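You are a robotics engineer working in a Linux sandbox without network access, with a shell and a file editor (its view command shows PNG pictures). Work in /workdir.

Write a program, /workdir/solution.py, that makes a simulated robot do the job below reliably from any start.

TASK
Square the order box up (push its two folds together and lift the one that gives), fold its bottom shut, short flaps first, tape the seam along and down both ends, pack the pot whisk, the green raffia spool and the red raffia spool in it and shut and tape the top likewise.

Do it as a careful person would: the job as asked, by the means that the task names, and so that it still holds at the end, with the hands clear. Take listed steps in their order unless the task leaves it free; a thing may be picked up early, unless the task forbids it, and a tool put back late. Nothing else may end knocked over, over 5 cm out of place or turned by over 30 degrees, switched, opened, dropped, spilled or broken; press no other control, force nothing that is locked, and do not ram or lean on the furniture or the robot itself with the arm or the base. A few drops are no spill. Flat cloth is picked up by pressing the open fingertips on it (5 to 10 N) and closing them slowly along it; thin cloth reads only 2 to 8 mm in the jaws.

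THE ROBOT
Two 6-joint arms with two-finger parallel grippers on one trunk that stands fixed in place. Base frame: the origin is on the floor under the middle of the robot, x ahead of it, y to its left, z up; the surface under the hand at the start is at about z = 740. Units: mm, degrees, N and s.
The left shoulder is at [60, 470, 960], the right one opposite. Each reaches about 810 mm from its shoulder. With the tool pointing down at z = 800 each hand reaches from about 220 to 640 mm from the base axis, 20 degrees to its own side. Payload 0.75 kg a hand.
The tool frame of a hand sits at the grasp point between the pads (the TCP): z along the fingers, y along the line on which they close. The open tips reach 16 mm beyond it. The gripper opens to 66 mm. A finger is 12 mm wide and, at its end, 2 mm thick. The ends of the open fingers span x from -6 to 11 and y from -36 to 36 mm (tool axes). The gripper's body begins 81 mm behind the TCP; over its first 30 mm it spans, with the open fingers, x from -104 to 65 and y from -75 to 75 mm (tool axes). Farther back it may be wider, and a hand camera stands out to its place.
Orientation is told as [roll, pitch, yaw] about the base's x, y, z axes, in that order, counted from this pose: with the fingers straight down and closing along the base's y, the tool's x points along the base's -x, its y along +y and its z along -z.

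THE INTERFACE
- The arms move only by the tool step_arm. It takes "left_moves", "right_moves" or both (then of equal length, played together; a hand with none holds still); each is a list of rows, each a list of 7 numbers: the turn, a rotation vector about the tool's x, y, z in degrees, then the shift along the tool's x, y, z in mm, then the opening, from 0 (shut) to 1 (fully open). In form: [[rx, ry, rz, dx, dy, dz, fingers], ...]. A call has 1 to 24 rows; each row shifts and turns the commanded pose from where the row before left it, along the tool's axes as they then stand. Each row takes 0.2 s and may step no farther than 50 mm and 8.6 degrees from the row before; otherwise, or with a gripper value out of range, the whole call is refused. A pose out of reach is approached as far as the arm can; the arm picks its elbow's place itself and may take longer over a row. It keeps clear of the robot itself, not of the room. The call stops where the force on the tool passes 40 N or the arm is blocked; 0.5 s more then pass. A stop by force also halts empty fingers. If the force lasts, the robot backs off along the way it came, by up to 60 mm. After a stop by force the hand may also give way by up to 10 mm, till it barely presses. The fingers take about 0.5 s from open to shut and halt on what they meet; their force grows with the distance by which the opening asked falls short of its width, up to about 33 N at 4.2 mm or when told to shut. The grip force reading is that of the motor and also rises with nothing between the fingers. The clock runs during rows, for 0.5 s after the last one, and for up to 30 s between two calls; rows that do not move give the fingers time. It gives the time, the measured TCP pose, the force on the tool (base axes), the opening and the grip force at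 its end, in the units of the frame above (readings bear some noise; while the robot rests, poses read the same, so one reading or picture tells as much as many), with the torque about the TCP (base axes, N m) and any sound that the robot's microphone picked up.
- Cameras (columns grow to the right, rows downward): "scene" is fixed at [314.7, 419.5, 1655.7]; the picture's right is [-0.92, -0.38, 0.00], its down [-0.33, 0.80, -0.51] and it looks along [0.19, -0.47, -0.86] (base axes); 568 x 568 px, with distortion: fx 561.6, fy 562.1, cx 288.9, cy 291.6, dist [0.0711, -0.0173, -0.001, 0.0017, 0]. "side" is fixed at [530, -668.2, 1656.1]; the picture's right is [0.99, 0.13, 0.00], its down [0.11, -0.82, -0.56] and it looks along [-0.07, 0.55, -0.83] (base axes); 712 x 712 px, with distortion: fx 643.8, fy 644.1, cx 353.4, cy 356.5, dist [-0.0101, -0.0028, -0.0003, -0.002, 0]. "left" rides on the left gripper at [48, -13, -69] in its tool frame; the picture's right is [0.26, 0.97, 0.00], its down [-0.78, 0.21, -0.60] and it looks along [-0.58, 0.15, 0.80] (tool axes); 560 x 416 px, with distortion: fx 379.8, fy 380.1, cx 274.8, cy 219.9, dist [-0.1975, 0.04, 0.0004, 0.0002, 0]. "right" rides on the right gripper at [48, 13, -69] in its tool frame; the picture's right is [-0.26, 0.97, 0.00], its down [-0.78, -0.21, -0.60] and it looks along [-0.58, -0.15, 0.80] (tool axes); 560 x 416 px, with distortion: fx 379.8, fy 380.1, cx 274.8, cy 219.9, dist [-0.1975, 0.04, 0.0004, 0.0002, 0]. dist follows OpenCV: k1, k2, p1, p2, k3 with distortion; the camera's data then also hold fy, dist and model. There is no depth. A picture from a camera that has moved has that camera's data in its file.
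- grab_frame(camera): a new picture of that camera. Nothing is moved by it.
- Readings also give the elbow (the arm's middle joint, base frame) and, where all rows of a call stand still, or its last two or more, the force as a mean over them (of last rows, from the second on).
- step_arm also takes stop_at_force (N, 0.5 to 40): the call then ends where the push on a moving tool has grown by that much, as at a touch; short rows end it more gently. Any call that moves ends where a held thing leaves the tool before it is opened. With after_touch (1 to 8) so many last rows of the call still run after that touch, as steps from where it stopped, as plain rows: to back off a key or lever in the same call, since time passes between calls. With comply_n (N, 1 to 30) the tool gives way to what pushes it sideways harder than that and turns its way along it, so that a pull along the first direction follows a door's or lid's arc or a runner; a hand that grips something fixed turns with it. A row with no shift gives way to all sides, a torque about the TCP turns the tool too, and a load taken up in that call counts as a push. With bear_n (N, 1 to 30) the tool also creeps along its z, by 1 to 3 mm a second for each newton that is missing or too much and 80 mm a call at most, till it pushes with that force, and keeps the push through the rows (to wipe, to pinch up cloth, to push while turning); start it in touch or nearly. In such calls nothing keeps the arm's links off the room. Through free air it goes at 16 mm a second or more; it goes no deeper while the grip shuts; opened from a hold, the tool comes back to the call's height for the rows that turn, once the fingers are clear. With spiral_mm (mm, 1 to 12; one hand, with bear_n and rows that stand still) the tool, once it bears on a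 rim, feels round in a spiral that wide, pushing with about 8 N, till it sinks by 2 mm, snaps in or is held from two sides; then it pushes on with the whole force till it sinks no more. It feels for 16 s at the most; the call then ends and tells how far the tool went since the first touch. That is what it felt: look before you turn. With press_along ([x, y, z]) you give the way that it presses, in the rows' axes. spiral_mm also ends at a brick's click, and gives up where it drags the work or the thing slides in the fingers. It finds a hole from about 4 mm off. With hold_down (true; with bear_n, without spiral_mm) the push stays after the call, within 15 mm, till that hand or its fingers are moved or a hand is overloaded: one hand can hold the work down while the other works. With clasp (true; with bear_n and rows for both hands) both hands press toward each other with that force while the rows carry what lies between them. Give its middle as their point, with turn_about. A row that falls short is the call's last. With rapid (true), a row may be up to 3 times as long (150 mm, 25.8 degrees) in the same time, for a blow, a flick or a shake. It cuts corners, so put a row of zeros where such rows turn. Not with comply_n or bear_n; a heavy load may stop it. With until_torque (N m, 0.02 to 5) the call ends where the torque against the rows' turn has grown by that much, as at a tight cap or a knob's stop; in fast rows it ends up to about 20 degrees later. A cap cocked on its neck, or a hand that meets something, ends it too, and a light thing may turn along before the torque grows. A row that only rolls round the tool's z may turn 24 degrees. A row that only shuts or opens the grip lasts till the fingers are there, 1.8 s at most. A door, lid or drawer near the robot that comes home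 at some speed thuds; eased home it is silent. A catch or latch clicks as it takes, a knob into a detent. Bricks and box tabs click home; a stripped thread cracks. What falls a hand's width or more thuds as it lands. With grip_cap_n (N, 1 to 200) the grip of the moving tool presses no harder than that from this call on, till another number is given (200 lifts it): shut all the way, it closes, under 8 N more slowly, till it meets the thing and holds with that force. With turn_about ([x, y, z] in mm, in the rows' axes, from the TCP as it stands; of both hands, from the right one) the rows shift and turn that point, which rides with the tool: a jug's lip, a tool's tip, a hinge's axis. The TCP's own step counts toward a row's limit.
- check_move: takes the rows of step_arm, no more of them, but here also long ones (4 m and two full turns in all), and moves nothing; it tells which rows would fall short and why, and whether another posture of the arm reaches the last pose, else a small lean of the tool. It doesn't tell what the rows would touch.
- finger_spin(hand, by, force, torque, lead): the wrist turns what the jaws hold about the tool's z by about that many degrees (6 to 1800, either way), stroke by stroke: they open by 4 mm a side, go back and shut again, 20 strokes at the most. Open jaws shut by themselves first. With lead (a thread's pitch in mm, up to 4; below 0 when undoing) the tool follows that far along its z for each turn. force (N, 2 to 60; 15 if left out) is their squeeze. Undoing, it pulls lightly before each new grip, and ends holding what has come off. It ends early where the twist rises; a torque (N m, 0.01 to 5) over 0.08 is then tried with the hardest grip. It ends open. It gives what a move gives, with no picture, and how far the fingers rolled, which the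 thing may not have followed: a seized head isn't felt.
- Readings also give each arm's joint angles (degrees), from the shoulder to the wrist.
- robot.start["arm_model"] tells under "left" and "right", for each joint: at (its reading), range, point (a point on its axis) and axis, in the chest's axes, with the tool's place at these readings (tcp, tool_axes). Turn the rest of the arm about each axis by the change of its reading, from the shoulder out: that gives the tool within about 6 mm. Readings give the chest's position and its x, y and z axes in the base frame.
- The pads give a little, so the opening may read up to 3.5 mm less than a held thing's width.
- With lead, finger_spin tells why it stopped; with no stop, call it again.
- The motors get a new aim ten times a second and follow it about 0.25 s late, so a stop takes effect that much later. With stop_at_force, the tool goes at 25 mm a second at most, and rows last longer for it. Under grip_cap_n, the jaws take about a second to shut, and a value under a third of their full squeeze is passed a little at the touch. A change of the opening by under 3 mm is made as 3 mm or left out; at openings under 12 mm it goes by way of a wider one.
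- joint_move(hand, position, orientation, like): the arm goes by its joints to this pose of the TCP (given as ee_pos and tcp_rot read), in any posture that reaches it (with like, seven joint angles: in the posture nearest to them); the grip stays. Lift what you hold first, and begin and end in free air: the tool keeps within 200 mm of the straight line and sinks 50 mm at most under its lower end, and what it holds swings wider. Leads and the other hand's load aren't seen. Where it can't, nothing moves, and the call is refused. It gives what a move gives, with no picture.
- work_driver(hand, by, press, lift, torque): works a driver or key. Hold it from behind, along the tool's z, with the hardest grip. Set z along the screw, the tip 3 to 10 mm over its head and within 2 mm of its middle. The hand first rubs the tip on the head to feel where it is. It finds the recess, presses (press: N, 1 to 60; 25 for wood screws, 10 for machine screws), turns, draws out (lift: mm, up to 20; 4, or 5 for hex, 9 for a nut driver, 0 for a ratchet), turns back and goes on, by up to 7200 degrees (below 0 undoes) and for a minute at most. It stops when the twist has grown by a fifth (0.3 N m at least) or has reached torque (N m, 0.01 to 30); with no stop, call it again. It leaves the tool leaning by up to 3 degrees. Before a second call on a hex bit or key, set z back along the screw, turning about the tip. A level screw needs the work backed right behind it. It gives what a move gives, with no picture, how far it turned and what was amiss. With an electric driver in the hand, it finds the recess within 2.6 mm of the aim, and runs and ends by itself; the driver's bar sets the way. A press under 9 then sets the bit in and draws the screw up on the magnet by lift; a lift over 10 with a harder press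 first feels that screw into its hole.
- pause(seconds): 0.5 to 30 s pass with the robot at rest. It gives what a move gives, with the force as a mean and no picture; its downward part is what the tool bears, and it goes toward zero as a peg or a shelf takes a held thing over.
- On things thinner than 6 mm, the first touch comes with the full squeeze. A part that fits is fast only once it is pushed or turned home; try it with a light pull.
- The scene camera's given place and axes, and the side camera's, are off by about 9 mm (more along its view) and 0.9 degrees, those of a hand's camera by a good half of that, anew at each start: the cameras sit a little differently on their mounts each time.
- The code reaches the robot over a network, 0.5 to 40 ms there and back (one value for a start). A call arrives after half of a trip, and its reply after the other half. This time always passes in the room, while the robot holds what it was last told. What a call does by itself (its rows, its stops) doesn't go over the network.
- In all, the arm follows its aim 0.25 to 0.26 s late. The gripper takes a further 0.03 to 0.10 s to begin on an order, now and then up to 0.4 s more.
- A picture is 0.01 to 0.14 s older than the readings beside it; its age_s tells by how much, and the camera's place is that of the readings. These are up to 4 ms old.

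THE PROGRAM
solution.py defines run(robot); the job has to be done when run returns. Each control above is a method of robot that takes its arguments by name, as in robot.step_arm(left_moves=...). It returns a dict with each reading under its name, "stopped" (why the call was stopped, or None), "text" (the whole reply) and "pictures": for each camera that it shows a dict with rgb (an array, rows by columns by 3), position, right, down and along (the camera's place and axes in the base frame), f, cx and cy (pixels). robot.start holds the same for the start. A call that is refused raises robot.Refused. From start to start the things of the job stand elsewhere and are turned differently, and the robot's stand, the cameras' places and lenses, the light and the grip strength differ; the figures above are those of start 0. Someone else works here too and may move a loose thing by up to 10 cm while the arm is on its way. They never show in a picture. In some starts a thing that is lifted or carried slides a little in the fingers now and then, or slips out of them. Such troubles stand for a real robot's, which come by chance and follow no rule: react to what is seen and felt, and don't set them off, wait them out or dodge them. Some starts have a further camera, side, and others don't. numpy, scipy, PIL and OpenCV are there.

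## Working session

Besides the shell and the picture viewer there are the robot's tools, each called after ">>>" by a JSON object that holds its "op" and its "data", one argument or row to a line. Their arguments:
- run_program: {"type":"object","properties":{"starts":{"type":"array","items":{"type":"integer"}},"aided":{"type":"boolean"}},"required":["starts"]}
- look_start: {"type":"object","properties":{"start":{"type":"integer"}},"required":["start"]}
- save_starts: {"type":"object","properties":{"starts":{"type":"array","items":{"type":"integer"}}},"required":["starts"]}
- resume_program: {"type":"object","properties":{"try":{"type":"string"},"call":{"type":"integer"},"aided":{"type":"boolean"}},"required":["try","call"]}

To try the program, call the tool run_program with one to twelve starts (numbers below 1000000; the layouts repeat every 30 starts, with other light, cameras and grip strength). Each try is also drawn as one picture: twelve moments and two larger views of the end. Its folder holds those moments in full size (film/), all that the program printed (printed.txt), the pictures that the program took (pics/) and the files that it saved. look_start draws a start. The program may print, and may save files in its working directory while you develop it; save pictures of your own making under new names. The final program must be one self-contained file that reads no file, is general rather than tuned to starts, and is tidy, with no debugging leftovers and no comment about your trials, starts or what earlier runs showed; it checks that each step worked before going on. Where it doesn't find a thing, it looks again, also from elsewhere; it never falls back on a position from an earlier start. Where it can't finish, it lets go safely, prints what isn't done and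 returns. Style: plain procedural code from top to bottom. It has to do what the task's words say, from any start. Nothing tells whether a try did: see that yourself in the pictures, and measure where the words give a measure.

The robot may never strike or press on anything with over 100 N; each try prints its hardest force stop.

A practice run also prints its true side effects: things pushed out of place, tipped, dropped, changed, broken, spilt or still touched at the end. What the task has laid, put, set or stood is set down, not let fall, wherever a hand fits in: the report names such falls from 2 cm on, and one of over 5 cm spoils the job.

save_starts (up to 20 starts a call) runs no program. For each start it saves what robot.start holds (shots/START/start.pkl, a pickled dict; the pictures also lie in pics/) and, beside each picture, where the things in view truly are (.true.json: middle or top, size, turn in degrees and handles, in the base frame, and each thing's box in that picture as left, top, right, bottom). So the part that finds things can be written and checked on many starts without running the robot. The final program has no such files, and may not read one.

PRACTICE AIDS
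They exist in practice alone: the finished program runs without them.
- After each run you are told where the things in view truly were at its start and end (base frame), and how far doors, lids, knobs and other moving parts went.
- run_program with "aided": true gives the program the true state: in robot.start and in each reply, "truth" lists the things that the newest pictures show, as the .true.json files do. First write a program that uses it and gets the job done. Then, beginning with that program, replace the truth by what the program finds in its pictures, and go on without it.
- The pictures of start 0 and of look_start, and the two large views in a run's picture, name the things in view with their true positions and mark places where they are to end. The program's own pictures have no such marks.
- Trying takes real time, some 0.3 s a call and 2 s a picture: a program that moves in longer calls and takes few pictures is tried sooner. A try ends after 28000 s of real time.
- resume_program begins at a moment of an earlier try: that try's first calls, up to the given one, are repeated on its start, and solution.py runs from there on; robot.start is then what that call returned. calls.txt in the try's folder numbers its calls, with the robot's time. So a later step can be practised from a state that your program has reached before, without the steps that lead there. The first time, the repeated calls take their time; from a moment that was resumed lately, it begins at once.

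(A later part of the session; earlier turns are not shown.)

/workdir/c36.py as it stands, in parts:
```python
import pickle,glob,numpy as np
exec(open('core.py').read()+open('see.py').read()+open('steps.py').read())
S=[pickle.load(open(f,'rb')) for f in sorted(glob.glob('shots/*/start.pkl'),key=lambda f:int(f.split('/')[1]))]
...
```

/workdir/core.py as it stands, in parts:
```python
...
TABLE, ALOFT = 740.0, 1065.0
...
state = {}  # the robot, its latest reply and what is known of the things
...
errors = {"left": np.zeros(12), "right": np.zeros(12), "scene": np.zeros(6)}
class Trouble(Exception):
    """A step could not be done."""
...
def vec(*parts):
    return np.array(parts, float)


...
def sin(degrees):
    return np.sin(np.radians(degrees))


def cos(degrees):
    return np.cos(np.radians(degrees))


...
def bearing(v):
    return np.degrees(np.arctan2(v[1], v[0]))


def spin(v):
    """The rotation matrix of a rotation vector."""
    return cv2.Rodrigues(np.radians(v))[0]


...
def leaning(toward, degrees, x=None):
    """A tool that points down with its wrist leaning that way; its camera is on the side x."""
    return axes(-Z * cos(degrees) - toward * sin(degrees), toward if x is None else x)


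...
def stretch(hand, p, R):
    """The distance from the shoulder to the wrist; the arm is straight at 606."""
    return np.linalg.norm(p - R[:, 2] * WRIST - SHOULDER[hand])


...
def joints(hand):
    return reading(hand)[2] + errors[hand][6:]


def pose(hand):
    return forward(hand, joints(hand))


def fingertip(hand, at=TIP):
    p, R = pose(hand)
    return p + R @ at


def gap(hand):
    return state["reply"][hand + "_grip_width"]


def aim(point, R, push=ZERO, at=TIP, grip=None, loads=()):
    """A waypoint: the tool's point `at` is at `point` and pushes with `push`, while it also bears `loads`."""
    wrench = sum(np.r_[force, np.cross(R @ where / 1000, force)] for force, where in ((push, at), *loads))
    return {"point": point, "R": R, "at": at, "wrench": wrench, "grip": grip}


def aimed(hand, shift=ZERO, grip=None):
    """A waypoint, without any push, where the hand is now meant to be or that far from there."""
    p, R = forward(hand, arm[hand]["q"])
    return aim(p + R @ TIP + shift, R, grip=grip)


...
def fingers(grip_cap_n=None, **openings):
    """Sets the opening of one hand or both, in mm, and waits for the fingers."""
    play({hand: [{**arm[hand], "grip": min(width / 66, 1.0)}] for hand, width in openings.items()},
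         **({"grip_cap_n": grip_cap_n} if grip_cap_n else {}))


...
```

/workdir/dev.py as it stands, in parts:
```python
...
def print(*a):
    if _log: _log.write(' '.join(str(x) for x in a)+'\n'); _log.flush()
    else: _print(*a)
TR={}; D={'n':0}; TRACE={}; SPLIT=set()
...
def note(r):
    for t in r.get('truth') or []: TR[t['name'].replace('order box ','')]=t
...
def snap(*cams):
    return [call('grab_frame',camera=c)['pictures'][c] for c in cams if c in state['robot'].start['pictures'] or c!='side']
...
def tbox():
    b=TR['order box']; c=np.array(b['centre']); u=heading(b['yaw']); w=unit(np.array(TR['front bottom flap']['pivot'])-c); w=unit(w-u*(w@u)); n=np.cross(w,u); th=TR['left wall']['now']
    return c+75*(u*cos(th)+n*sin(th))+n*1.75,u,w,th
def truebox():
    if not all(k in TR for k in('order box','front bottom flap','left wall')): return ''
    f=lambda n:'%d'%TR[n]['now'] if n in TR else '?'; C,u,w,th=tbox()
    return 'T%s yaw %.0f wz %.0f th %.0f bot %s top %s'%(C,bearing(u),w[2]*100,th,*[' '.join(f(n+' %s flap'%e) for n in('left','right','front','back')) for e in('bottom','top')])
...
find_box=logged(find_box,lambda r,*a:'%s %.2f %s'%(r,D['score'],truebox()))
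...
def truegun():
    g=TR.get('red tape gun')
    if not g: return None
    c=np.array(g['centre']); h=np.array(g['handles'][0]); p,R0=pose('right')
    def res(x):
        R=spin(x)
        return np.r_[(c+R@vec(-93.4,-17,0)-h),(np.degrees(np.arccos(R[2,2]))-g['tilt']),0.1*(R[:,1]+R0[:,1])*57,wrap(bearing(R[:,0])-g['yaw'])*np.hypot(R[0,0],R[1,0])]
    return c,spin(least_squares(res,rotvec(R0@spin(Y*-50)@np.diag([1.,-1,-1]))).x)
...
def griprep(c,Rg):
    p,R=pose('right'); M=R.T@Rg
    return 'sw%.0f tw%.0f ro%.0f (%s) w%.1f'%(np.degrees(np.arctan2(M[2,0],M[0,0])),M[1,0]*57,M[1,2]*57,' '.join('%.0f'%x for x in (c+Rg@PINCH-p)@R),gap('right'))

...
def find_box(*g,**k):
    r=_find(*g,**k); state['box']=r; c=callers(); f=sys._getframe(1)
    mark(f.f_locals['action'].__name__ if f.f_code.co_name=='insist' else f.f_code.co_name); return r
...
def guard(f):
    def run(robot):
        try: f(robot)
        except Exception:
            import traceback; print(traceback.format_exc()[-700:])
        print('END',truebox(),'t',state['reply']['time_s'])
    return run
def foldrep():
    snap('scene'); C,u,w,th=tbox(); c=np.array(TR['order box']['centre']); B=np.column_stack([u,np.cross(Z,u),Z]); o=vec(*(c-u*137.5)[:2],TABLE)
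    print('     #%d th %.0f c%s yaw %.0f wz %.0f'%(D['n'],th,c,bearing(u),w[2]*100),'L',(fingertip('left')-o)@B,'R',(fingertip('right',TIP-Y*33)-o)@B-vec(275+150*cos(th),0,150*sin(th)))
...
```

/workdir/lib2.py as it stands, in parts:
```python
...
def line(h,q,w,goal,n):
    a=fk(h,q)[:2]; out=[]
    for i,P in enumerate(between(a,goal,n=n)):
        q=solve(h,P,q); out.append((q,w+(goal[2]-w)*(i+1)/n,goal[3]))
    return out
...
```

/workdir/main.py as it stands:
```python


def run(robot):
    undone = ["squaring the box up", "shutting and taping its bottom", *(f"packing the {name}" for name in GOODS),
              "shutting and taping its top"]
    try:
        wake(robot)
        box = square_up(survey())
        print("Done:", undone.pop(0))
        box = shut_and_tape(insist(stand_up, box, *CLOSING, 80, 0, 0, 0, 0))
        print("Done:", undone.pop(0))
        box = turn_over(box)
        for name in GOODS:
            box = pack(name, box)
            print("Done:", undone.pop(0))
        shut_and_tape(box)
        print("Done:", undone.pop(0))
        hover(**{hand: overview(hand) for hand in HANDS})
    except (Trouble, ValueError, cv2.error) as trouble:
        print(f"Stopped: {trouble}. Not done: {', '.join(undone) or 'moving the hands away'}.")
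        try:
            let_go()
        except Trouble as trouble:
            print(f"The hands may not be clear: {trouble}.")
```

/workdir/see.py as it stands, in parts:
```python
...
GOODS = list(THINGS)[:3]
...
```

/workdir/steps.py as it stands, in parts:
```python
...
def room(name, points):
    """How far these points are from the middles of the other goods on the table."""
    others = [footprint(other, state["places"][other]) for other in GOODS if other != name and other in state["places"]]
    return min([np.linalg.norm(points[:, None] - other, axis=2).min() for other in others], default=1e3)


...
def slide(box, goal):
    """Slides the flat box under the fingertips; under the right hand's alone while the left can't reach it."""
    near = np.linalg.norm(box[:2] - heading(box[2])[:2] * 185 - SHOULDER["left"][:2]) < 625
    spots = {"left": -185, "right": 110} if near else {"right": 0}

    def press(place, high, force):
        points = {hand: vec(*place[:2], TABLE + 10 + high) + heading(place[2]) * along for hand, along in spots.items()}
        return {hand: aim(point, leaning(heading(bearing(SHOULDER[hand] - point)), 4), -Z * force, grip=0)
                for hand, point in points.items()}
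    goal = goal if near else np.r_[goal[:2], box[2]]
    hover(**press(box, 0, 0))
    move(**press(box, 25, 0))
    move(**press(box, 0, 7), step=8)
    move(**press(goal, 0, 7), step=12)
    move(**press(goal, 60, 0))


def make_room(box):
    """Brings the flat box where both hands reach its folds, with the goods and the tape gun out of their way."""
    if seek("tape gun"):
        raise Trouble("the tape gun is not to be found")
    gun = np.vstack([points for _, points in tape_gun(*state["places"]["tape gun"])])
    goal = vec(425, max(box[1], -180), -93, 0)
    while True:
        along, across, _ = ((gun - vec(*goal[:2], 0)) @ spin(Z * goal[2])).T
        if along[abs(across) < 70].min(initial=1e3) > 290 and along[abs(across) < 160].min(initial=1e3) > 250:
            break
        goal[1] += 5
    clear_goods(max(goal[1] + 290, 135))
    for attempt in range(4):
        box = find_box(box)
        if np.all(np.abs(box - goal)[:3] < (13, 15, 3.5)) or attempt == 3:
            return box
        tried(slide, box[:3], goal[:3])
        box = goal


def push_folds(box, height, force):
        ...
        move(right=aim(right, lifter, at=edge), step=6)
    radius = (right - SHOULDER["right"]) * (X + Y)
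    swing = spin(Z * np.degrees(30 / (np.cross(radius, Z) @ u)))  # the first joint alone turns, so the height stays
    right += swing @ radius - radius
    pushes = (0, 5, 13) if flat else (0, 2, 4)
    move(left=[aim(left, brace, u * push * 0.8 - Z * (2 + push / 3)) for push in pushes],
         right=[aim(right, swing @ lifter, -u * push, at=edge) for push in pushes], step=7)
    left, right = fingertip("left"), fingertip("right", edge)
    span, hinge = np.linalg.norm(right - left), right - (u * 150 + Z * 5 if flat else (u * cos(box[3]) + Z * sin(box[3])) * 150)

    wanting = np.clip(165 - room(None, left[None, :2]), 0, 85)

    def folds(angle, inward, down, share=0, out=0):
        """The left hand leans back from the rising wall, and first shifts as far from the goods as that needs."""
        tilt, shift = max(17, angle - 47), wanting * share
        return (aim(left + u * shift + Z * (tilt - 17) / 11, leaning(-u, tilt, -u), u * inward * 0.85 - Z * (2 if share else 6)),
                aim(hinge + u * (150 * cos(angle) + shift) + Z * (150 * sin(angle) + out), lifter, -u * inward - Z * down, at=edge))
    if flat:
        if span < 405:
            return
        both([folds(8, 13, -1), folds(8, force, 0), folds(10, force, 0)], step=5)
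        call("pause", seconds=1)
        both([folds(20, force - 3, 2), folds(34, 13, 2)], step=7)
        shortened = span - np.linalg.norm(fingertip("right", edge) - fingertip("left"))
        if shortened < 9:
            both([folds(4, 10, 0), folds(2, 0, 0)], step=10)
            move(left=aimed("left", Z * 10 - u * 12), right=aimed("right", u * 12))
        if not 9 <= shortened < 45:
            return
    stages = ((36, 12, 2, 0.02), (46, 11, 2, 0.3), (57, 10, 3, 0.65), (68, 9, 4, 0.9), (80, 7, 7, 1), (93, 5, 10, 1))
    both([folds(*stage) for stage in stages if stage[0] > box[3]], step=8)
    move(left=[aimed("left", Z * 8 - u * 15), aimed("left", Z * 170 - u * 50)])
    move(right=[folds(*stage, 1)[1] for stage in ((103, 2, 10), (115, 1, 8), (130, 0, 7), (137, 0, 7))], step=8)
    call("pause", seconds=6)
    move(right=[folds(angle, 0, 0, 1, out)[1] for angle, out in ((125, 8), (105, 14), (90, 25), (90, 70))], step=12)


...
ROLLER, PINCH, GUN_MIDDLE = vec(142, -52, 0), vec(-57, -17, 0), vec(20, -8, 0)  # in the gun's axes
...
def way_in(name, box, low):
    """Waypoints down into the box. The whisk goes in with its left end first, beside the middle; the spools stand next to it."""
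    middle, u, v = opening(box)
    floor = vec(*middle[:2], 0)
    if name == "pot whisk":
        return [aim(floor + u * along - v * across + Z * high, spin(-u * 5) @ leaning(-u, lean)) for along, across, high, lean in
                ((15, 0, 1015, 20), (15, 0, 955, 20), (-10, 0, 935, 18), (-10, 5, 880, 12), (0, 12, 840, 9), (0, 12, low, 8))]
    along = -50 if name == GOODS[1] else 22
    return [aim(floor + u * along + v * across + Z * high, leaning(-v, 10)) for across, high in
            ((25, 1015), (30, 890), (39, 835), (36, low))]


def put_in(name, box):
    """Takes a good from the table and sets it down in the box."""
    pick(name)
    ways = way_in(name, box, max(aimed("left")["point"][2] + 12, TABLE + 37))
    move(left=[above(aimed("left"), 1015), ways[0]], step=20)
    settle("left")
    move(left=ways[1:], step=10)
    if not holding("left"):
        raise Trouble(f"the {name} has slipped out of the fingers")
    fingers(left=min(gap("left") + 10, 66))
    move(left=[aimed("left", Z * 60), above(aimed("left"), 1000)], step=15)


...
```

View /workdir/v/a.png

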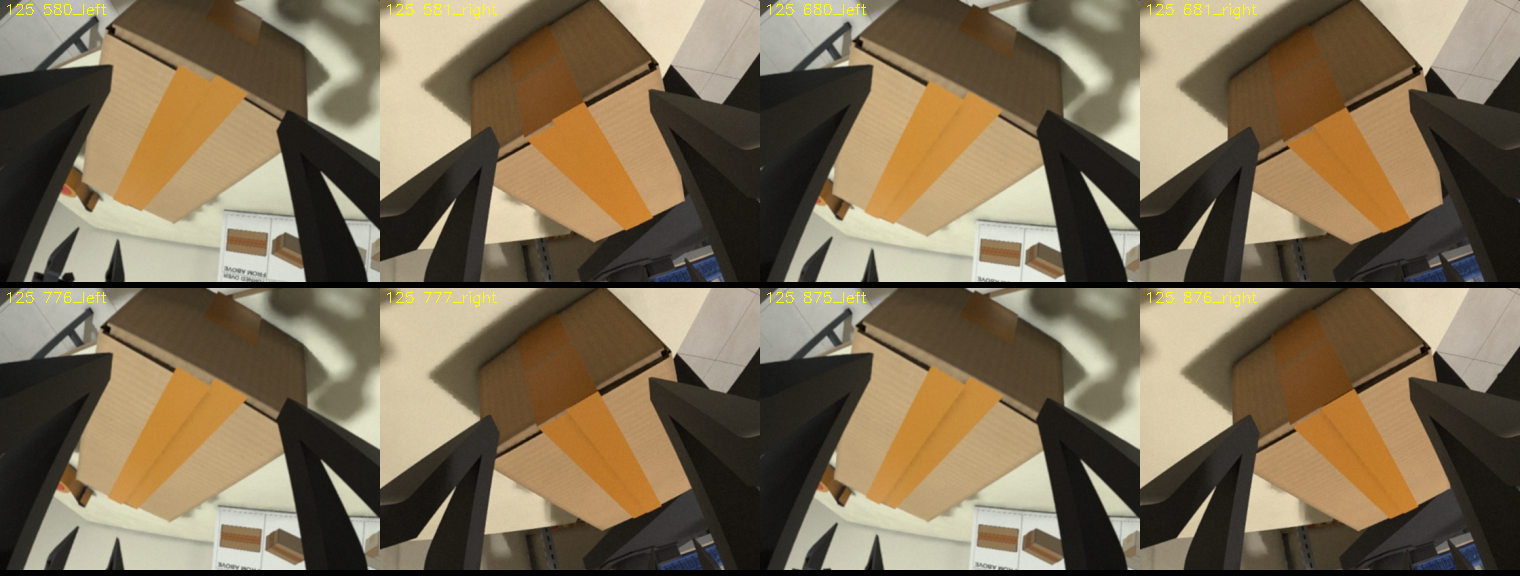

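```bash
cd /workdir && python3 - <<'EOF'
s=open('steps.py').read()
old=s[s.index('    wanting = np.clip(165'):s.index('    if flat:\n        if span')]
new='''    wanting = np.clip(165 - room(None, left[None, :2]), 0, 85)

    def folds(angle, inward, down, share=0, out=0):
        """The left hand leans back from the rising wall, and first shifts as far from the goods as that needs.

        The right hand comes nearly upright, so that its other finger holds the box down on the table."""
        tilt, shift, upright = max(17, angle - 47), wanting * share, np.clip((angle - 60) / 30, 0, 1)
        fold = hinge + u * (150 * cos(angle) + shift) + Z * (150 * sin(angle) + out - 4 * upright)
        return (aim(left + u * shift + Z * (tilt - 17) / 11, leaning(-u, tilt, -u), u * inward * 0.85 - Z * (2 if share else 6)),
                aim(fold, leaning(u, 15 - 8 * upright, -v), -u * inward - Z * down, at=edge))
'''
s=s.replace(old,new).replace("Z * sin(box[3])) * 150)\n\n    wanting","Z * sin(box[3])) * 150)\n    wanting")
s=s.replace("(80, 7, 7, 1), (93, 5, 10, 1))","(80, 7, 7, 1), (94, 4, 13, 1))").replace("((103, 2, 10), (115, 1, 8),","((103, 2, 13), (115, 1, 9),")
s=s.replace("((125, 8), (105, 14), (90, 25), (90, 70))","((125, 11), (105, 18), (90, 29), (90, 70))")
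s=s.replace("goal = goal if near else np.r_[goal[:2], box[2]]","goal = goal if near else np.r_[goal[:2] + (-12, 18), box[2]]")
s=s.replace("""    for attempt in range(4):
        box = find_box(box)
        if np.all(np.abs(box - goal)[:3] < (13, 15, 3.5)) or attempt == 3:""","""    for attempt in range(5):
        box = find_box(box)
        if np.all(np.abs(box - goal)[:3] < (13, 15, 3.5)) or attempt == 4:""")
s=s.replace("along = -50 if name == GOODS[1] else 22","along = -46 if name == GOODS[1] else 28")
s=s.replace('''max(aimed("left")["point"][2] + 12, TABLE + 37))''','''max(aimed("left")["point"][2] + 3, TABLE + 37))''')
s=s.replace('''fingers(left=min(gap("left") + 10, 66))''','''fingers(left=min(gap("left") + (10 if name == "pot whisk" else 16), 66))''')
open('steps.py','w').write(s)
EOF
cat >> dev.py <<'EOF'
def goodrep():
    n=sys._getframe(2).f_locals['name']; TR.pop(n,0); snap('left'); t=TR.get(n)
    if t: print('     #%d'%D['n'],n[:5],np.array(t['centre']),'tilt',t.get('tilt'),'tip',fingertip('left'),'lean %.0f'%np.degrees(np.arccos(-pose('left')[1][2,2])))
EOF
cat > e1.py <<'EOF'
TRACE['touch']=gunrep; TRACE['put_in']=goodrep; TRACE['push_folds']=lambda: foldrep() if sys._getframe(2).f_locals.get('stages') else 0
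_taped=taped
def taped(box):
    r=_taped(box); D['bad']=D.get('bad',0)+(not r)
    if D['bad']>=2: raise Trouble('enough')
    return r
run=guard(run)
EOF
./mk see.py steps.py main.py dev.py e1.py
```

```text
(no output)
```

>>> {"op": "run_program", "data": {
  "starts": [125],
  "aided": true
}}

```text
start 125: the program ran to its end; ended at 929 s after 539 calls; force stops 0; side effects: none; picture: runs/112_start125/film.png
truly, at the start (base frame, mm): order box middle [548.0, -264.0, 742.0], turned -86.0 degrees; pot whisk middle [374.0, 51.0, 764.0], turned 25.0 degrees; order box inside top [493.0, -267.0, 818.0], turned -86.0 degrees; green raffia spool middle [505.0, 148.0, 768.0], turned -73.0 degrees; red raffia spool middle [501.0, 16.0, 768.0], turned 127.0 degrees; order box back bottom flap middle [459.0, -420.0, 751.0], turned to 0.0 degrees (shut 90.0, open 0.0); order box front bottom flap middle [449.0, -270.0, 742.0], turned to 0.0 degrees (shut 90.0, open 0.0); order box left bottom flap middle [449.0, -208.0, 748.0], turned to 0.0 degrees (shut 90.0, open 0.0); order box right bottom flap middle [467.0, -482.0, 744.0], turned to -0.0 degrees (shut 90.0, open 0.0); order box back wall middle [558.0, -413.0, 751.0], turned to 178.0 degrees (shut 90.0, open 0.0); order box left wall middle [544.0, -201.0, 748.0], turned to 2.0 degrees (shut 90.0, open 0.0); order box right wall middle [562.0, -476.0, 744.0], turned to 2.0 degrees (shut 90.0, open 0.0); order box back top flap middle [656.0, -407.0, 751.0], turned to 0.0 degrees (shut 90.0, open 0.0); order box front top flap middle [646.0, -257.0, 742.0], turned to 0.0 degrees (shut 90.0, open 0.0); order box left top flap middle [638.0, -195.0, 748.0], turned to 0.0 degrees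 (shut 90.0, open 0.0); order box right top flap middle [657.0, -469.0, 744.0], turned to -0.0 degrees (shut 90.0, open 0.0)
truly, at the end (base frame, mm): order box middle [436.0, -88.0, 802.0], turned -47.0 degrees; pot whisk middle [369.0, -170.0, 772.0], turned 44.0 degrees; order box inside top [379.0, -140.0, 748.0], turned -47.0 degrees; green raffia spool middle [366.0, -90.0, 774.0], turned -1.0 degrees; red raffia spool middle [424.0, -151.0, 773.0], turned -173.0 degrees; order box right top flap middle [449.0, -218.0, 859.0], turned to 90.0 degrees (shut 90.0, open 0.0); order box back top flap middle [356.0, -171.0, 863.0], turned to 90.1 degrees (shut 90.0, open 0.0); order box right wall middle [476.0, -245.0, 802.0], turned to 87.4 degrees (shut 90.0, open 0.0); red tape gun middle [533.0, -637.0, 769.0], turned 36.0 degrees; order box back wall middle [328.0, -197.0, 802.0], turned to 92.6 degrees (shut 90.0, open 0.0); order box left top flap middle [314.0, -68.0, 859.0], turned to 90.0 degrees (shut 90.0, open 0.0); order box front top flap middle [408.0, -114.0, 863.0], turned to 90.3 degrees (shut 90.0, open 0.0); order box left wall middle [287.0, -41.0, 802.0], turned to 87.4 degrees (shut 90.0, open 0.0); order box right bottom flap middle [449.0, -218.0, 745.0], turned to 89.7 degrees (shut 90.0, open 0.0)
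truly, parts that move: order box back bottom flap turns from 90 (shut) to 0 (open) degrees: 0 at the start, -14 to 90.4 on the way, 90 at the end; order box front bottom flap turns from 90 (shut) to 0 (open) degrees: 0 at the start, 0 to 90.4 on the way, 90 at the end; order box left bottom flap turns from 90 (shut) to 0 (open) degrees: 0 at the start, -10.9 to 154.9 on the way, 89.7 at the end; order box right bottom flap turns from 90 (shut) to 0 (open) degrees: -0 at the start, -11.2 to 156.5 on the way, 89.7 at the end; order box back wall turns from 90 (shut) to 0 (open) degrees: 178 at the start, 45 to 178 on the way, 92.6 at the end; order box left wall turns from 90 (shut) to 0 (open) degrees: 2 at the start, 2 to 135 on the way, 87.4 at the end; order box right wall turns from 90 (shut) to 0 (open) degrees: 2 at the start, 2 to 135 on the way, 87.4 at the end; order box back top flap turns from 90 (shut) to 0 (open) degrees: 0 at the start, -64.7 to 90.3 on the way, 90.1 at the end
```

```bash
cd /workdir; d=$(ls -d runs/*_start125 | tail -1); echo $d; grep -v "MARK\|push_folds:[0-9]* .*q\[.*zzz" $d/log.txt | cut -c1-165
```

```text
runs/112_start125
#29 calibrate [555 -342 -87] min 0.87 T[553 -339 746] yaw -86 wz L[6 2 -0 -11 -15 -3] R[-12 -7 10 24 -18 -32]
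#48 reach_for green 0.78 [485 221] err [3 -2]
#67 reach_for red r 0.78 [503 15] err [2 -1]
#75 recognise pot w 0.45 [374 52 294] err [0 1]
#77 recognise pot w 0.45 [375 52 294] err [1 1]
#84 reach_for pot w 0.67 [376 52 295] err [2 1]
#96 find_box [555 -341 -86 1] 0.90 T[553 -339 746] yaw -86 wz 0 th 2 bot 0 0 0 0 top 0 0 0 0
#105 find_box [435 -183 -89 1] 0.92 T[431 -180 746] yaw -89 wz 0 th 2 bot 0 0 0 0 top 0 0 0 0
#114 find_box [427 -181 -92 1] 0.92 T[423 -179 746] yaw -92 wz 0 th 2 bot 0 0 0 0 top 0 0 0 0
 push_folds:885 l e[-2 3 6] F[-12 12 -8] w0 q[44 32 40 13 91 -45] | r e[0 -0 -7] F[-10 -1 -5] w66 q[6 -1 88 15 91 9]
 push_folds:886 l e[1 -0 7] F[-5 5 4] w0 q[45 47 74 17 48 -58] | r e[-3 -3 -6] F[2 1 5] w66 q[6 24 120 25 37 -12]
 push_folds:888 l e[2 -0 5] F[-4 4 6] w0 q[45 49 73 17 47 -59] | r e[1 1 5] F[-4 -2 20] w65 q[6 25 120 26 34 -13]
 push_folds:895 r e[-2 1 -0] F[0 0 -7] w66 q[6 25 120 26 36 -12]
 push_folds:895 r e[-1 1 1] F[3 -0 -8] w66 q[6 24 120 26 36 -12]
 push_folds:895 r e[-2 1 1] F[1 1 -7] w66 q[6 24 120 25 36 -12]
 push_folds:895 r e[-2 1 0] F[1 0 -8] w66 q[6 24 120 25 36 -12]
 push_folds:895 r e[-1 1 1] F[2 -0 -7] w66 q[6 24 120 25 37 -12]
 push_folds:900 l e[2 3 0] F[0 14 3] w0 q[44 49 73 17 48 -59] | r e[-0 -1 2] F[3 -12 -5] w66 q[11 24 120 25 36 -11]
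 push_folds:917 l e[0 -0 -0] F[1 16 1] w0 q[44 49 74 17 47 -59] | r e[-4 0 -1] F[0 -18 -8] w66 q[12 20 121 24 39 -4]
 push_folds:919 l e[0 1 -0] F[3 10 0] w0 q[44 49 73 17 47 -59] | r e[-0 3 5] F[-3 -13 -2] w66 q[15 12 117 20 47 5]
 push_folds:927 l e[0 0 -1] F[2 2 5] w0 q[40 51 83 72 38 -111] | r e[-2 3 2] F[-4 -7 8] w66 q[32 15 100 7 61 31]
 push_folds:928 l e[-2 -2 -4] F[-0 -1 -6] w0 q[35 28 90 55 49 -91]
     #131 th 97 c[422 -139 742] yaw -94 wz 0 L [-55 -8 170] R [2 -10 4]
 push_folds:929 r e[2 -5 7] F[-10 -11 14] w66 q[41 29 86 5 60 42]
     #133 th 135 c[422 -138 742] yaw -94 wz 0 L [-54 -8 171] R [1 -9 6]
 push_folds:931 r e[-3 1 0] F[0 0 -6] w66 q[31 9 93 6 73 31]
     #136 th 91 c[422 -135 742] yaw -94 wz 0 L [-50 -6 175] R [4 -10 73]
#140 find_box [426 -135 -94 91] 0.91 T[422 -134 819] yaw -94 wz 0 th 91 bot 0 0 0 0 top 0 0 0 0
Done: squaring the box up
#156 find_box [383 -149 -49 86 -2 3 3 6] 0.86 T[379 -146 876] yaw -48 wz 100 th 85 bot 0 0 0 1 top 0 0 1 0
#168 find_box [386 -151 -49 91 -2 0 2 5] 0.79 T[382 -148 876] yaw -48 wz 100 th 91 bot 0 -1 0 1 top 0 0 0 0
#181 find_box [386 -153 -49 90 90 90 2 4] 0.82 T[383 -151 876] yaw -48 wz 100 th 89 bot 92 93 0 1 top 0 0 1 1
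#200 find_box [386 -155 -46 89 90 90 90 91] 0.88 T[383 -154 876] yaw -45 wz 100 th 87 bot 92 93 90 90 top 0 0 2 -1
#209 reach_for tape  0.75 [531 -633 35] err [-1 -0]
#218 roller_offset [-27 28]
  g#223 [152 -1 -54] e [1 -1 3] c [-3 -1] p152 r sw51 tw-1 ro0 (12 0 3) w21.8
  g#227 [106 -8 11] e [2 -8 -0] c [-3 -1] p96 rr sw51 tw1 ro1 (10 3 1) w21.8
#228 roller_offset [-8 10]
  g#230 [66 -10 10] e [2 -10 -1] c [-1 -0] p97 r sw49 tw1 ro-1 (11 4 1) w21.8
#231 roller_offset [-10 10]
   #232 touch:1210 heard: rip, rip
  g#233 [15 -5 11] e [3 -10 -1] c [-3 0] p97 rr sw49 tw2 ro1 (10 4 -0) w21.8
#234 roller_offset [-7 6]
  g#237 [-46 -3 10] e [2 -9 -1] c [-2 -0] p98 r sw48 tw2 ro0 (11 4 -1) w22.1
   #238 touch:1210 heard: rip, rip
  g#239 [-100 -5 10] e [3 -10 -1] c [-2 -0] p98 rr sw48 tw2 ro-0 (11 5 -1) w22.1
  g#241 [-152 -4 1] e [1 -13 -10] c [-2 1] p99 r sw49 tw3 ro1 (11 5 -1) w22.3
  g#247 [-153 3 -25] e [8 2 1] c [-1 -1] p21  sw49 tw5 ro0 (11 2 -7) w22.9
  g#249 [-153 1 -30] e [8 1 -3] c [-3 -3] p24 r sw48 tw7 ro2 (11 3 -7) w23.5
  g#251 [-152 1 -52] e [9 2 -2] c [-3 -3] p24  sw48 tw7 ro2 (11 3 -7) w23.5
  g#253 [-153 1 -78] e [8 1 -2] c [-3 -3] p25 r sw48 tw7 ro2 (11 3 -6) w23.5
  g#255 [-151 13 -40] e [9 3 2] c [-3 -4] p24  sw48 tw7 ro3 (12 2 -6) w23.5
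  g#257 [-152 11 -31] e [10 3 -4] c [-4 -5] p25 r sw47 tw8 ro4 (12 2 -7) w23.9
  g#259 [-151 10 -12] e [10 2 -4] c [-4 -5] p25  sw47 tw7 ro3 (12 3 -7) w23.9
   #260 tape:1248 heard: snap
#277 find_box [389 -153 -46 88 90 90 90 91] 0.90 T[385 -151 876] yaw -45 wz 100 th 87 bot 92 93 90 90 top 0 0 1 0
#280 tape_shades min 0.46 med 0.50 nan 0
#281 tape_shades min 0.41 med 0.59 nan 0
Done: shutting and taping its bottom
#290 find_box [395 -141 -85 84 90 90 90 91] 0.90 T[391 -142 876] yaw -85 wz 100 th 87 bot 91 93 90 90 top 0 0 1 0
#302 find_box [452 -140 -87 94] 0.89 T[448 -140 818] yaw -87 wz 0 th 87 bot 90 91 90 90 top 0 0 0 1
#316 find_box [382 -74 -89 92 6 6 1 7] 0.84 T[375 -73 802] yaw -89 wz -100 th 87 bot 89 90 90 90 top 0 0 1 1
#330 find_box [379 -79 -89 92 5 5 -32 -37] 0.86 T[377 -78 802] yaw -89 wz -100 th 87 bot 89 90 90 90 top 0 0 -35 -34
#334 find_box [379 -79 -90 92 5 5 -32 -37] 0.87 T[377 -78 802] yaw -89 wz -100 th 87 bot 89 90 90 90 top 0 0 -35 -34
#344 reach_for pot w 0.62 [458 168 -0] err [2 0]
 put_in:1367 l e[3 1 3] F[-13 18 -7] w41 q[55 42 38 17 69 -32]
     #348 pot w [380 -92 1027] tilt 45 tip [382 -94 1018] lean 35
 put_in:1369 l e[-6 -5 8] F[-5 10 4] w41 q[59 61 40 9 67 -33]
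     #353 pot w [360 -85 792] tilt 29 tip [360 -85 785] lean 15
 put_in:1373 l e[-3 -3 -2] F[1 -2 -6] w51 q[58 42 38 9 75 -30]
     #356 pot w [348 -85 772] tilt 36 tip [363 -82 998] lean 26
Done: packing the pot whisk
#360 find_box [367 -76 -89 92 5 6 -32 -36] 0.82 T[365 -75 802] yaw -89 wz -100 th 87 bot 89 89 90 90 top 0 0 -34 -34
#369 reach_for green 0.75 [507 252] err [5 -1]
 put_in:1367 l e[4 4 7] F[-10 17 -7] w51 q[58 39 38 -8 83 60]
     #373 green [396 -25 1016] tilt 15 tip [395 -26 1022] lean 21
 put_in:1369 l e[-12 -4 4] F[-11 18 6] w51 q[59 60 43 -9 72 62]
     #377 green [390 -32 775] tilt 0 tip [390 -34 781] lean 10
 put_in:1373 l e[-4 -4 -8] F[2 -2 -6] w66 q[59 42 38 -9 82 58]
     #380 green [389 -33 774] tilt 4 tip [398 -33 992] lean 20
Done: packing the green raffia spool
#384 find_box [367 -76 -89 92 6 5 -32 -37] 0.80 T[365 -75 802] yaw -89 wz -100 th 87 bot 89 89 90 90 top 0 0 -35 -34
#393 reach_for red r 0.86 [414 252] err [4 -1]
 put_in:1367 l e[5 -0 6] F[-11 19 -8] w51 q[62 43 37 -9 65 64]
     #397 red r [400 -105 1016] tilt 31 tip [398 -104 1021] lean 37
 put_in:1369 l e[-12 -6 6] F[-8 18 8] w51 q[62 61 43 -10 53 66]
     #402 red r [392 -109 778] tilt 17 tip [391 -109 784] lean 25
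 put_in:1373 l e[-6 -5 -8] F[5 -9 -2] w66 q[62 44 39 -8 63 63]
     #405 red r [393 -109 773] tilt 4 tip [398 -108 992] lean 35
Done: packing the red raffia spool
#421 find_box [384 -146 -49 92 6 2 -34 -39] 0.81 T[380 -143 802] yaw -49 wz -100 th 87 bot 89 89 90 90 top 0 -1 -35 -34
#435 find_box [385 -148 -48 93 90 90 -34 -33] 0.81 T[382 -147 802] yaw -47 wz -100 th 87 bot 89 89 90 90 top 89 87 -35 -34
#456 find_box [386 -147 -48 94 90 90 90 90] 0.88 T[382 -145 802] yaw -48 wz -100 th 87 bot 89 89 90 90 top 90 90 90 90
#465 reach_for tape  0.76 [524 -630 38] err [-2 -0]
#475 roller_offset [-27 27]
   #478 touch:1210 heard: rip, snap, rip
  g#479 [152 -4 -67] e [-2 0 -5] c [-0 -1] p151 rr sw50 tw-3 ro-1 (13 1 3) w22.5
   #480 tape:1230 heard: snap, rip, rip
  g#483 [105 -0 11] e [2 -3 -3] c [-2 -1] p97 rrr sw52 tw1 ro-1 (12 4 1) w21.8
#484 roller_offset [0 7]
  g#486 [66 -4 10] e [1 -2 -2] c [-3 -0] p98 r sw51 tw1 ro-0 (11 3 1) w21.8
#487 roller_offset [-4 7]
   #488 touch:1210 heard: rip, rip
  g#489 [14 -4 11] e [2 -2 -1] c [-3 0] p98 rr sw50 tw2 ro0 (11 4 0) w22.1
#490 roller_offset [-6 5]
  g#493 [-52 -1 11] e [1 -2 -2] c [-3 0] p100 r sw50 tw3 ro1 (11 4 -0) w22.3
   #494 touch:1210 heard: rip, rip
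  g#495 [-112 -0 10] e [2 -2 -4] c [-3 0] p102 rr sw50 tw5 ro-0 (12 5 -1) w22.9
  g#497 [-153 -11 -5] e [6 -13 -17] c [-1 1] p101 r sw51 tw6 ro-0 (12 4 -1) w22.9
  g#502 [-151 -1 -27] e [8 2 -4] c [3 -2] p23  sw51 tw5 ro-1 (13 2 -5) w22.7
  g#504 [-153 -2 -32] e [5 1 -10] c [2 -3] p25 r sw51 tw6 ro0 (13 2 -5) w23.1
  g#506 [-154 0 -42] e [5 0 -5] c [1 -3] p25  sw51 tw6 ro0 (13 2 -5) w23.1
   #507 touch:1210 heard: rip, snap, rip
  g#508 [-153 1 -73] e [5 3 -7] c [1 -2] p25 rr sw51 tw6 ro-0 (13 2 -5) w23.1
   #509 touch:1210 heard: snap, rip
  g#510 [-153 12 -38] e [6 3 -7] c [2 -4] p25 r sw51 tw6 ro1 (13 2 -6) w23.3
  g#512 [-155 12 -20] e [7 4 -8] c [1 -5] p26 r sw51 tw7 ro1 (13 3 -6) w23.5
  g#514 [-154 11 -10] e [8 3 -10] c [-0 -7] p26  sw50 tw7 ro3 (13 3 -6) w23.9
   #515 tape:1248 heard: snap
#533 find_box [385 -144 -48 94 90 90 91 90] 0.89 T[382 -143 802] yaw -47 wz -100 th 87 bot 89 89 90 90 top 90 90 90 90
#536 tape_shades min 0.46 med 0.51 nan 0
#537 tape_shades min 0.19 med 0.61 nan 0 [60 61 61 62 62 61 61 62 61 61 61 59 58 57 55 35 31 25 21 19]
Done: shutting and taping its top
END T[382 -143 802] yaw -47 wz -100 th 87 bot 89 89 90 90 top 90 90 90 90 t 928.8
```

```bash
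cd /workdir && ls runs/112_start125/pics | grep "scene.png" | tail -32 | tr '\n' ' '; python3 - <<'EOF'
import cv2,numpy as np,glob
a=[cv2.imread('runs/107_start125/pics/%d_scene.png'%i) for i in (467,485,506,575)]
print(a[0].shape)
f=sorted(glob.glob('runs/112_start125/pics/*_scene.png'))
b=cv2.imread(f[-1])
out=[]
for im in a+[b]:
    im=im[130:400,200:470].copy()
    for x in range(0,270,30): cv2.line(im,(x,0),(x,270),(255,255,0),1); cv2.line(im,(0,x),(270,x),(255,255,0),1)
    out.append(im)
cv2.imwrite('v/a.png',np.hstack(out))
EOF
```

```text
280_scene.png 282_scene.png 284_scene.png 286_scene.png 288_scene.png 305_scene.png 319_scene.png 332_scene.png 346_scene.png 360_scene.png 364_scene.png 391_scene.png 416_scene.png 450_scene.png 454_scene.png 468_scene.png 490_scene.png 514_scene.png 518_scene.png 521_scene.png 524_scene.png 528_scene.png 530_scene.png 532_scene.png 537_scene.png 539_scene.png 541_scene.png 543_scene.png 545_scene.png 547_scene.png 549_scene.png 567_scene.png (568, 568, 3)
```

View /workdir/v/a.png

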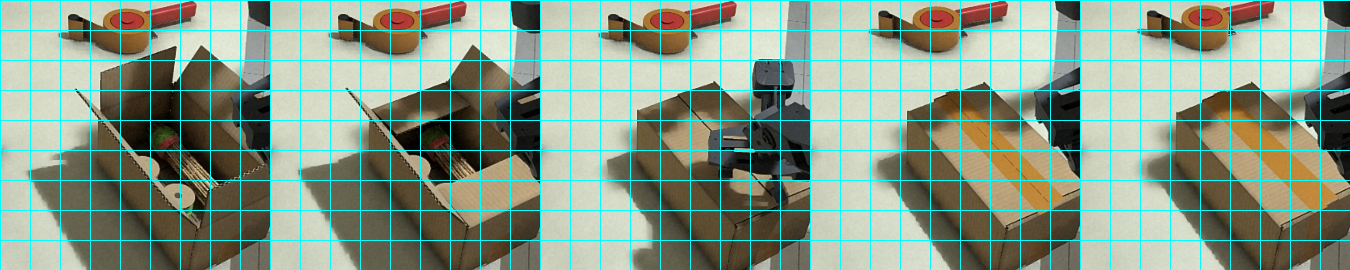

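```bash
cd /workdir && sed -n '486,522p' runs/107_start125/calls.txt | awk '{printf "%s %s %s; ",$1,$2,substr($4,1,4)}'; cat > e1.py <<'EOF'
def job(robot):
    state.update(robot=robot,reply=robot.start); note(robot.start)
    errors['left'][6:]=vec(6,2,0,-11,-15,-3)/10; errors['right'][6:]=vec(-12,-7,10,24,-18,-32)/10
    snap('left','right','side','scene'); c,Rg=truegun(); C,u,w,th=tbox(); B=spin(Z*bearing(u))
    print(truebox()); print((c+Rg@ROLLER-C-Z*63)@B,'c',vec(Rg[:,2]@u,Rg[2,2])*57,'p%.0f'%np.degrees(np.arctan2(-Rg[2,0],Rg[:,0]@u)),griprep(c,Rg),state['reply']['right_force'],joints('right'),stretch('right',*pose('right')))
run=guard(job)
EOF
./mk see.py steps.py main.py dev.py e1.py
```

```text
486 868.7 step; 487 868.7 grab; 488 869.7 step; 489 870.4 step; 490 870.4 grab; 491 874.9 step; 492 875.6 step; 493 876.4 step; 494 877.1 step; 495 879.0 step; 496 883.6 step; 497 888.3 step; 498 890.1 step; 499 890.1 grab; 500 892.1 step; 501 892.1 grab; 502 894.5 step; 503 894.6 grab; 504 899.2 step; 505 901.8 step; 506 904.3 step; 507 906.4 step; 508 911.8 step; 509 913.5 step; 510 915.4 step; 511 916.7 step; 512 918.5 step; 513 920.0 step; 514 922.1 step; 515 923.6 step; 516 924.8 step; 517 930.2 step; 518 930.9 step; 519 933.2 step; 520 937.3 step; 521 942.8 step; 522 948.1 step; 
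```

>>> {"op": "resume_program", "data": {
  "try": "107_start125",
  "call": 512,
  "aided": true
}}

```text
start 125: the program ran to its end; ended at 919 s after 3 calls; force stops 1, the hardest at 42 N; side effects: order box front top is still touched; order gun is still touched; green raffia spool was let fall 2 cm into its place; picture: runs/113_start125/film.png
truly, at the start (base frame, mm): order box middle [548.0, -264.0, 742.0], turned -86.0 degrees; pot whisk middle [374.0, 51.0, 764.0], turned 25.0 degrees; order box inside top [493.0, -267.0, 818.0], turned -86.0 degrees; green raffia spool middle [505.0, 148.0, 768.0], turned -73.0 degrees; red raffia spool middle [501.0, 16.0, 768.0], turned 127.0 degrees; order box back bottom flap middle [459.0, -420.0, 751.0], turned to 0.0 degrees (shut 90.0, open 0.0); order box front bottom flap middle [449.0, -270.0, 742.0], turned to 0.0 degrees (shut 90.0, open 0.0); order box left bottom flap middle [449.0, -208.0, 748.0], turned to 0.0 degrees (shut 90.0, open 0.0); order box right bottom flap middle [467.0, -482.0, 744.0], turned to -0.0 degrees (shut 90.0, open 0.0); order box back wall middle [558.0, -413.0, 751.0], turned to 178.0 degrees (shut 90.0, open 0.0); order box left wall middle [544.0, -201.0, 748.0], turned to 2.0 degrees (shut 90.0, open 0.0); order box right wall middle [562.0, -476.0, 744.0], turned to 2.0 degrees (shut 90.0, open 0.0); order box back top flap middle [656.0, -407.0, 751.0], turned to 0.0 degrees (shut 90.0, open 0.0); order box front top flap middle [646.0, -257.0, 742.0], turned to 0.0 degrees (shut 90.0, open 0.0); order box left top flap middle [638.0, -195.0, 748.0], turned to 0.0 degrees (shut 90.0, open 0.0); order box right top flap middle [657.0, -469.0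, 744.0], turned to -0.0 degrees (shut 90.0, open 0.0)
truly, at the end (base frame, mm): order box middle [440.0, -91.0, 802.0], turned -49.0 degrees; pot whisk middle [365.0, -177.0, 772.0], turned -141.0 degrees; order box inside top [381.0, -141.0, 748.0], turned -49.0 degrees; green raffia spool middle [380.0, -96.0, 771.0], turned -9.0 degrees; red raffia spool middle [443.0, -143.0, 773.0], turned -163.0 degrees; order box front top flap middle [411.0, -116.0, 863.0], turned to 90.3 degrees (shut 90.0, open 0.0); red tape gun middle [214.0, 44.0, 921.0], turned -59.0 degrees; order box left top flap middle [319.0, -66.0, 859.0], turned to 90.0 degrees (shut 90.0, open 0.0); order box back top flap middle [356.0, -171.0, 864.0], turned to 89.3 degrees (shut 90.0, open 0.0); order box front bottom flap middle [411.0, -116.0, 742.0], turned to 90.0 degrees (shut 90.0, open 0.0); order box right top flap middle [448.0, -221.0, 859.0], turned to 90.0 degrees (shut 90.0, open 0.0); order box left wall middle [293.0, -38.0, 802.0], turned to 87.4 degrees (shut 90.0, open 0.0); order box left bottom flap middle [319.0, -66.0, 745.0], turned to 89.7 degrees (shut 90.0, open 0.0); order box back wall middle [327.0, -196.0, 802.0], turned to 92.6 degrees (shut 90.0, open 0.0); order box back bottom flap middle [356.0, -171.0, 742.0], turned to 90.0 degrees (shut 90.0, open 0.0); order box right wall middle [474.0, -249.0, 802.0], turned to 87.4 degrees (shut 90.0, open 0.0)
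truly, parts that move: order box back bottom flap turns from 90 (shut) to 0 (open) degrees: 0 at the start, -13.8 to 90.4 on the way, 90 at the end; order box front bottom flap turns from 90 (shut) to 0 (open) degrees: 0 at the start, 0 to 90.4 on the way, 90 at the end; order box left bottom flap turns from 90 (shut) to 0 (open) degrees: 0 at the start, -10.8 to 154.6 on the way, 89.7 at the end; order box right bottom flap turns from 90 (shut) to 0 (open) degrees: -0 at the start, -10.1 to 157.1 on the way, 89.7 at the end; order box back wall turns from 90 (shut) to 0 (open) degrees: 178 at the start, 45 to 178 on the way, 92.6 at the end; order box left wall turns from 90 (shut) to 0 (open) degrees: 2 at the start, 2 to 135 on the way, 87.4 at the end; order box right wall turns from 90 (shut) to 0 (open) degrees: 2 at the start, 2 to 135 on the way, 87.4 at the end; order box back top flap turns from 90 (shut) to 0 (open) degrees: 0 at the start, -64.5 to 90.3 on the way, 89.3 at the end
```

```bash
cd /workdir; d=$(ls -d runs/*_start125 | tail -1); echo $d; cut -c1-190 $d/log.txt; n=$(ls $d/pics | grep png | cut -d_ -f1 | tr '\n' ',' | sed 's/,$//'); ./P 4 380 ${d:5:3}_125:$n
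```

```text
runs/113_start125
T[384 -144 802] yaw -49 wz -100 th 87 bot 89 ? 90 90 top 90 90 90 89
[-157 -16 -59] c [-13 -6] p30 sw36 tw10 ro6 (13 4 -11) w24.6 [0.4, -11.9, -0.6] [95 65 35 -77 97 29] 592.6339103105199
END T[384 -144 802] yaw -49 wz -100 th 87 bot 89 ? 90 90 top 90 90 90 89 t 918.5
```

View /workdir/v/a.png

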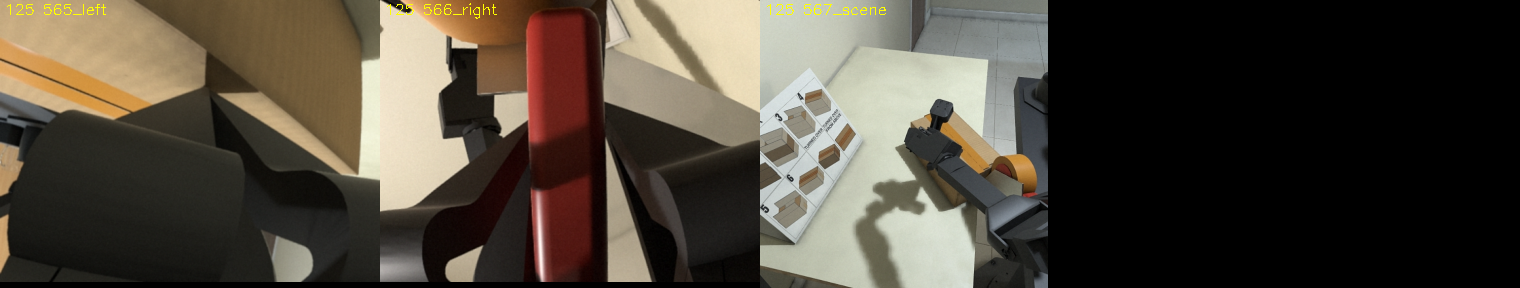

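```bash
cd /workdir; ls -la --time-style=full-iso runs/113_start125/ runs/112_start125/ | grep -E "solution|film.png|calls"; ls runs/107_start125/pics | grep png | sed 's/.png//' | awk -F_ '($1>255 && $1<325) || $1>700' | grep -v scene | tr '\n' ' '; ./P 5 300 107_125:514,526,529,539,543,613,628,633,640,644
```

```text
-rw-r--r--   1 agent agent   11457 1970-01-01 00:00:00.000000000 +0000 calls.txt
-rw-r--r--   1 agent agent 1040874 1970-01-01 00:00:00.000000000 +0000 film.png
-rw-r--r--   1 agent agent   79529 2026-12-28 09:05:50.500698429 +0000 solution.py
-rw-r--r--   1 agent agent   10882 1970-01-01 00:00:00.000000000 +0000 calls.txt
-rw-r--r--   1 agent agent 1018161 1970-01-01 00:00:00.000000000 +0000 film.png
-rw-r--r--   1 agent agent   79757 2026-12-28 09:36:48.206092164 +0000 solution.py
257_right 258_left 262_right 264_right 274_left 280_left 283_left 293_left 295_left 297_left 706_right 707_left 711_right 713_right 722_left 725_left 728_left 736_left 738_left 740_left 767_right 772_left 773_right 776_left 777_right 780_left 781_right 802_right 803_left 807_right 809_right 818_left 824_left 828_left 835_left 837_left 839_left 867_right 871_left 872_right 875_left 876_right 879_left 880_right 901_right 902_left 906_right 908_right 916_left 921_left 923_left 930_left 932_left 934_left 961_right 965_left 966_right 969_left 970_right 
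```

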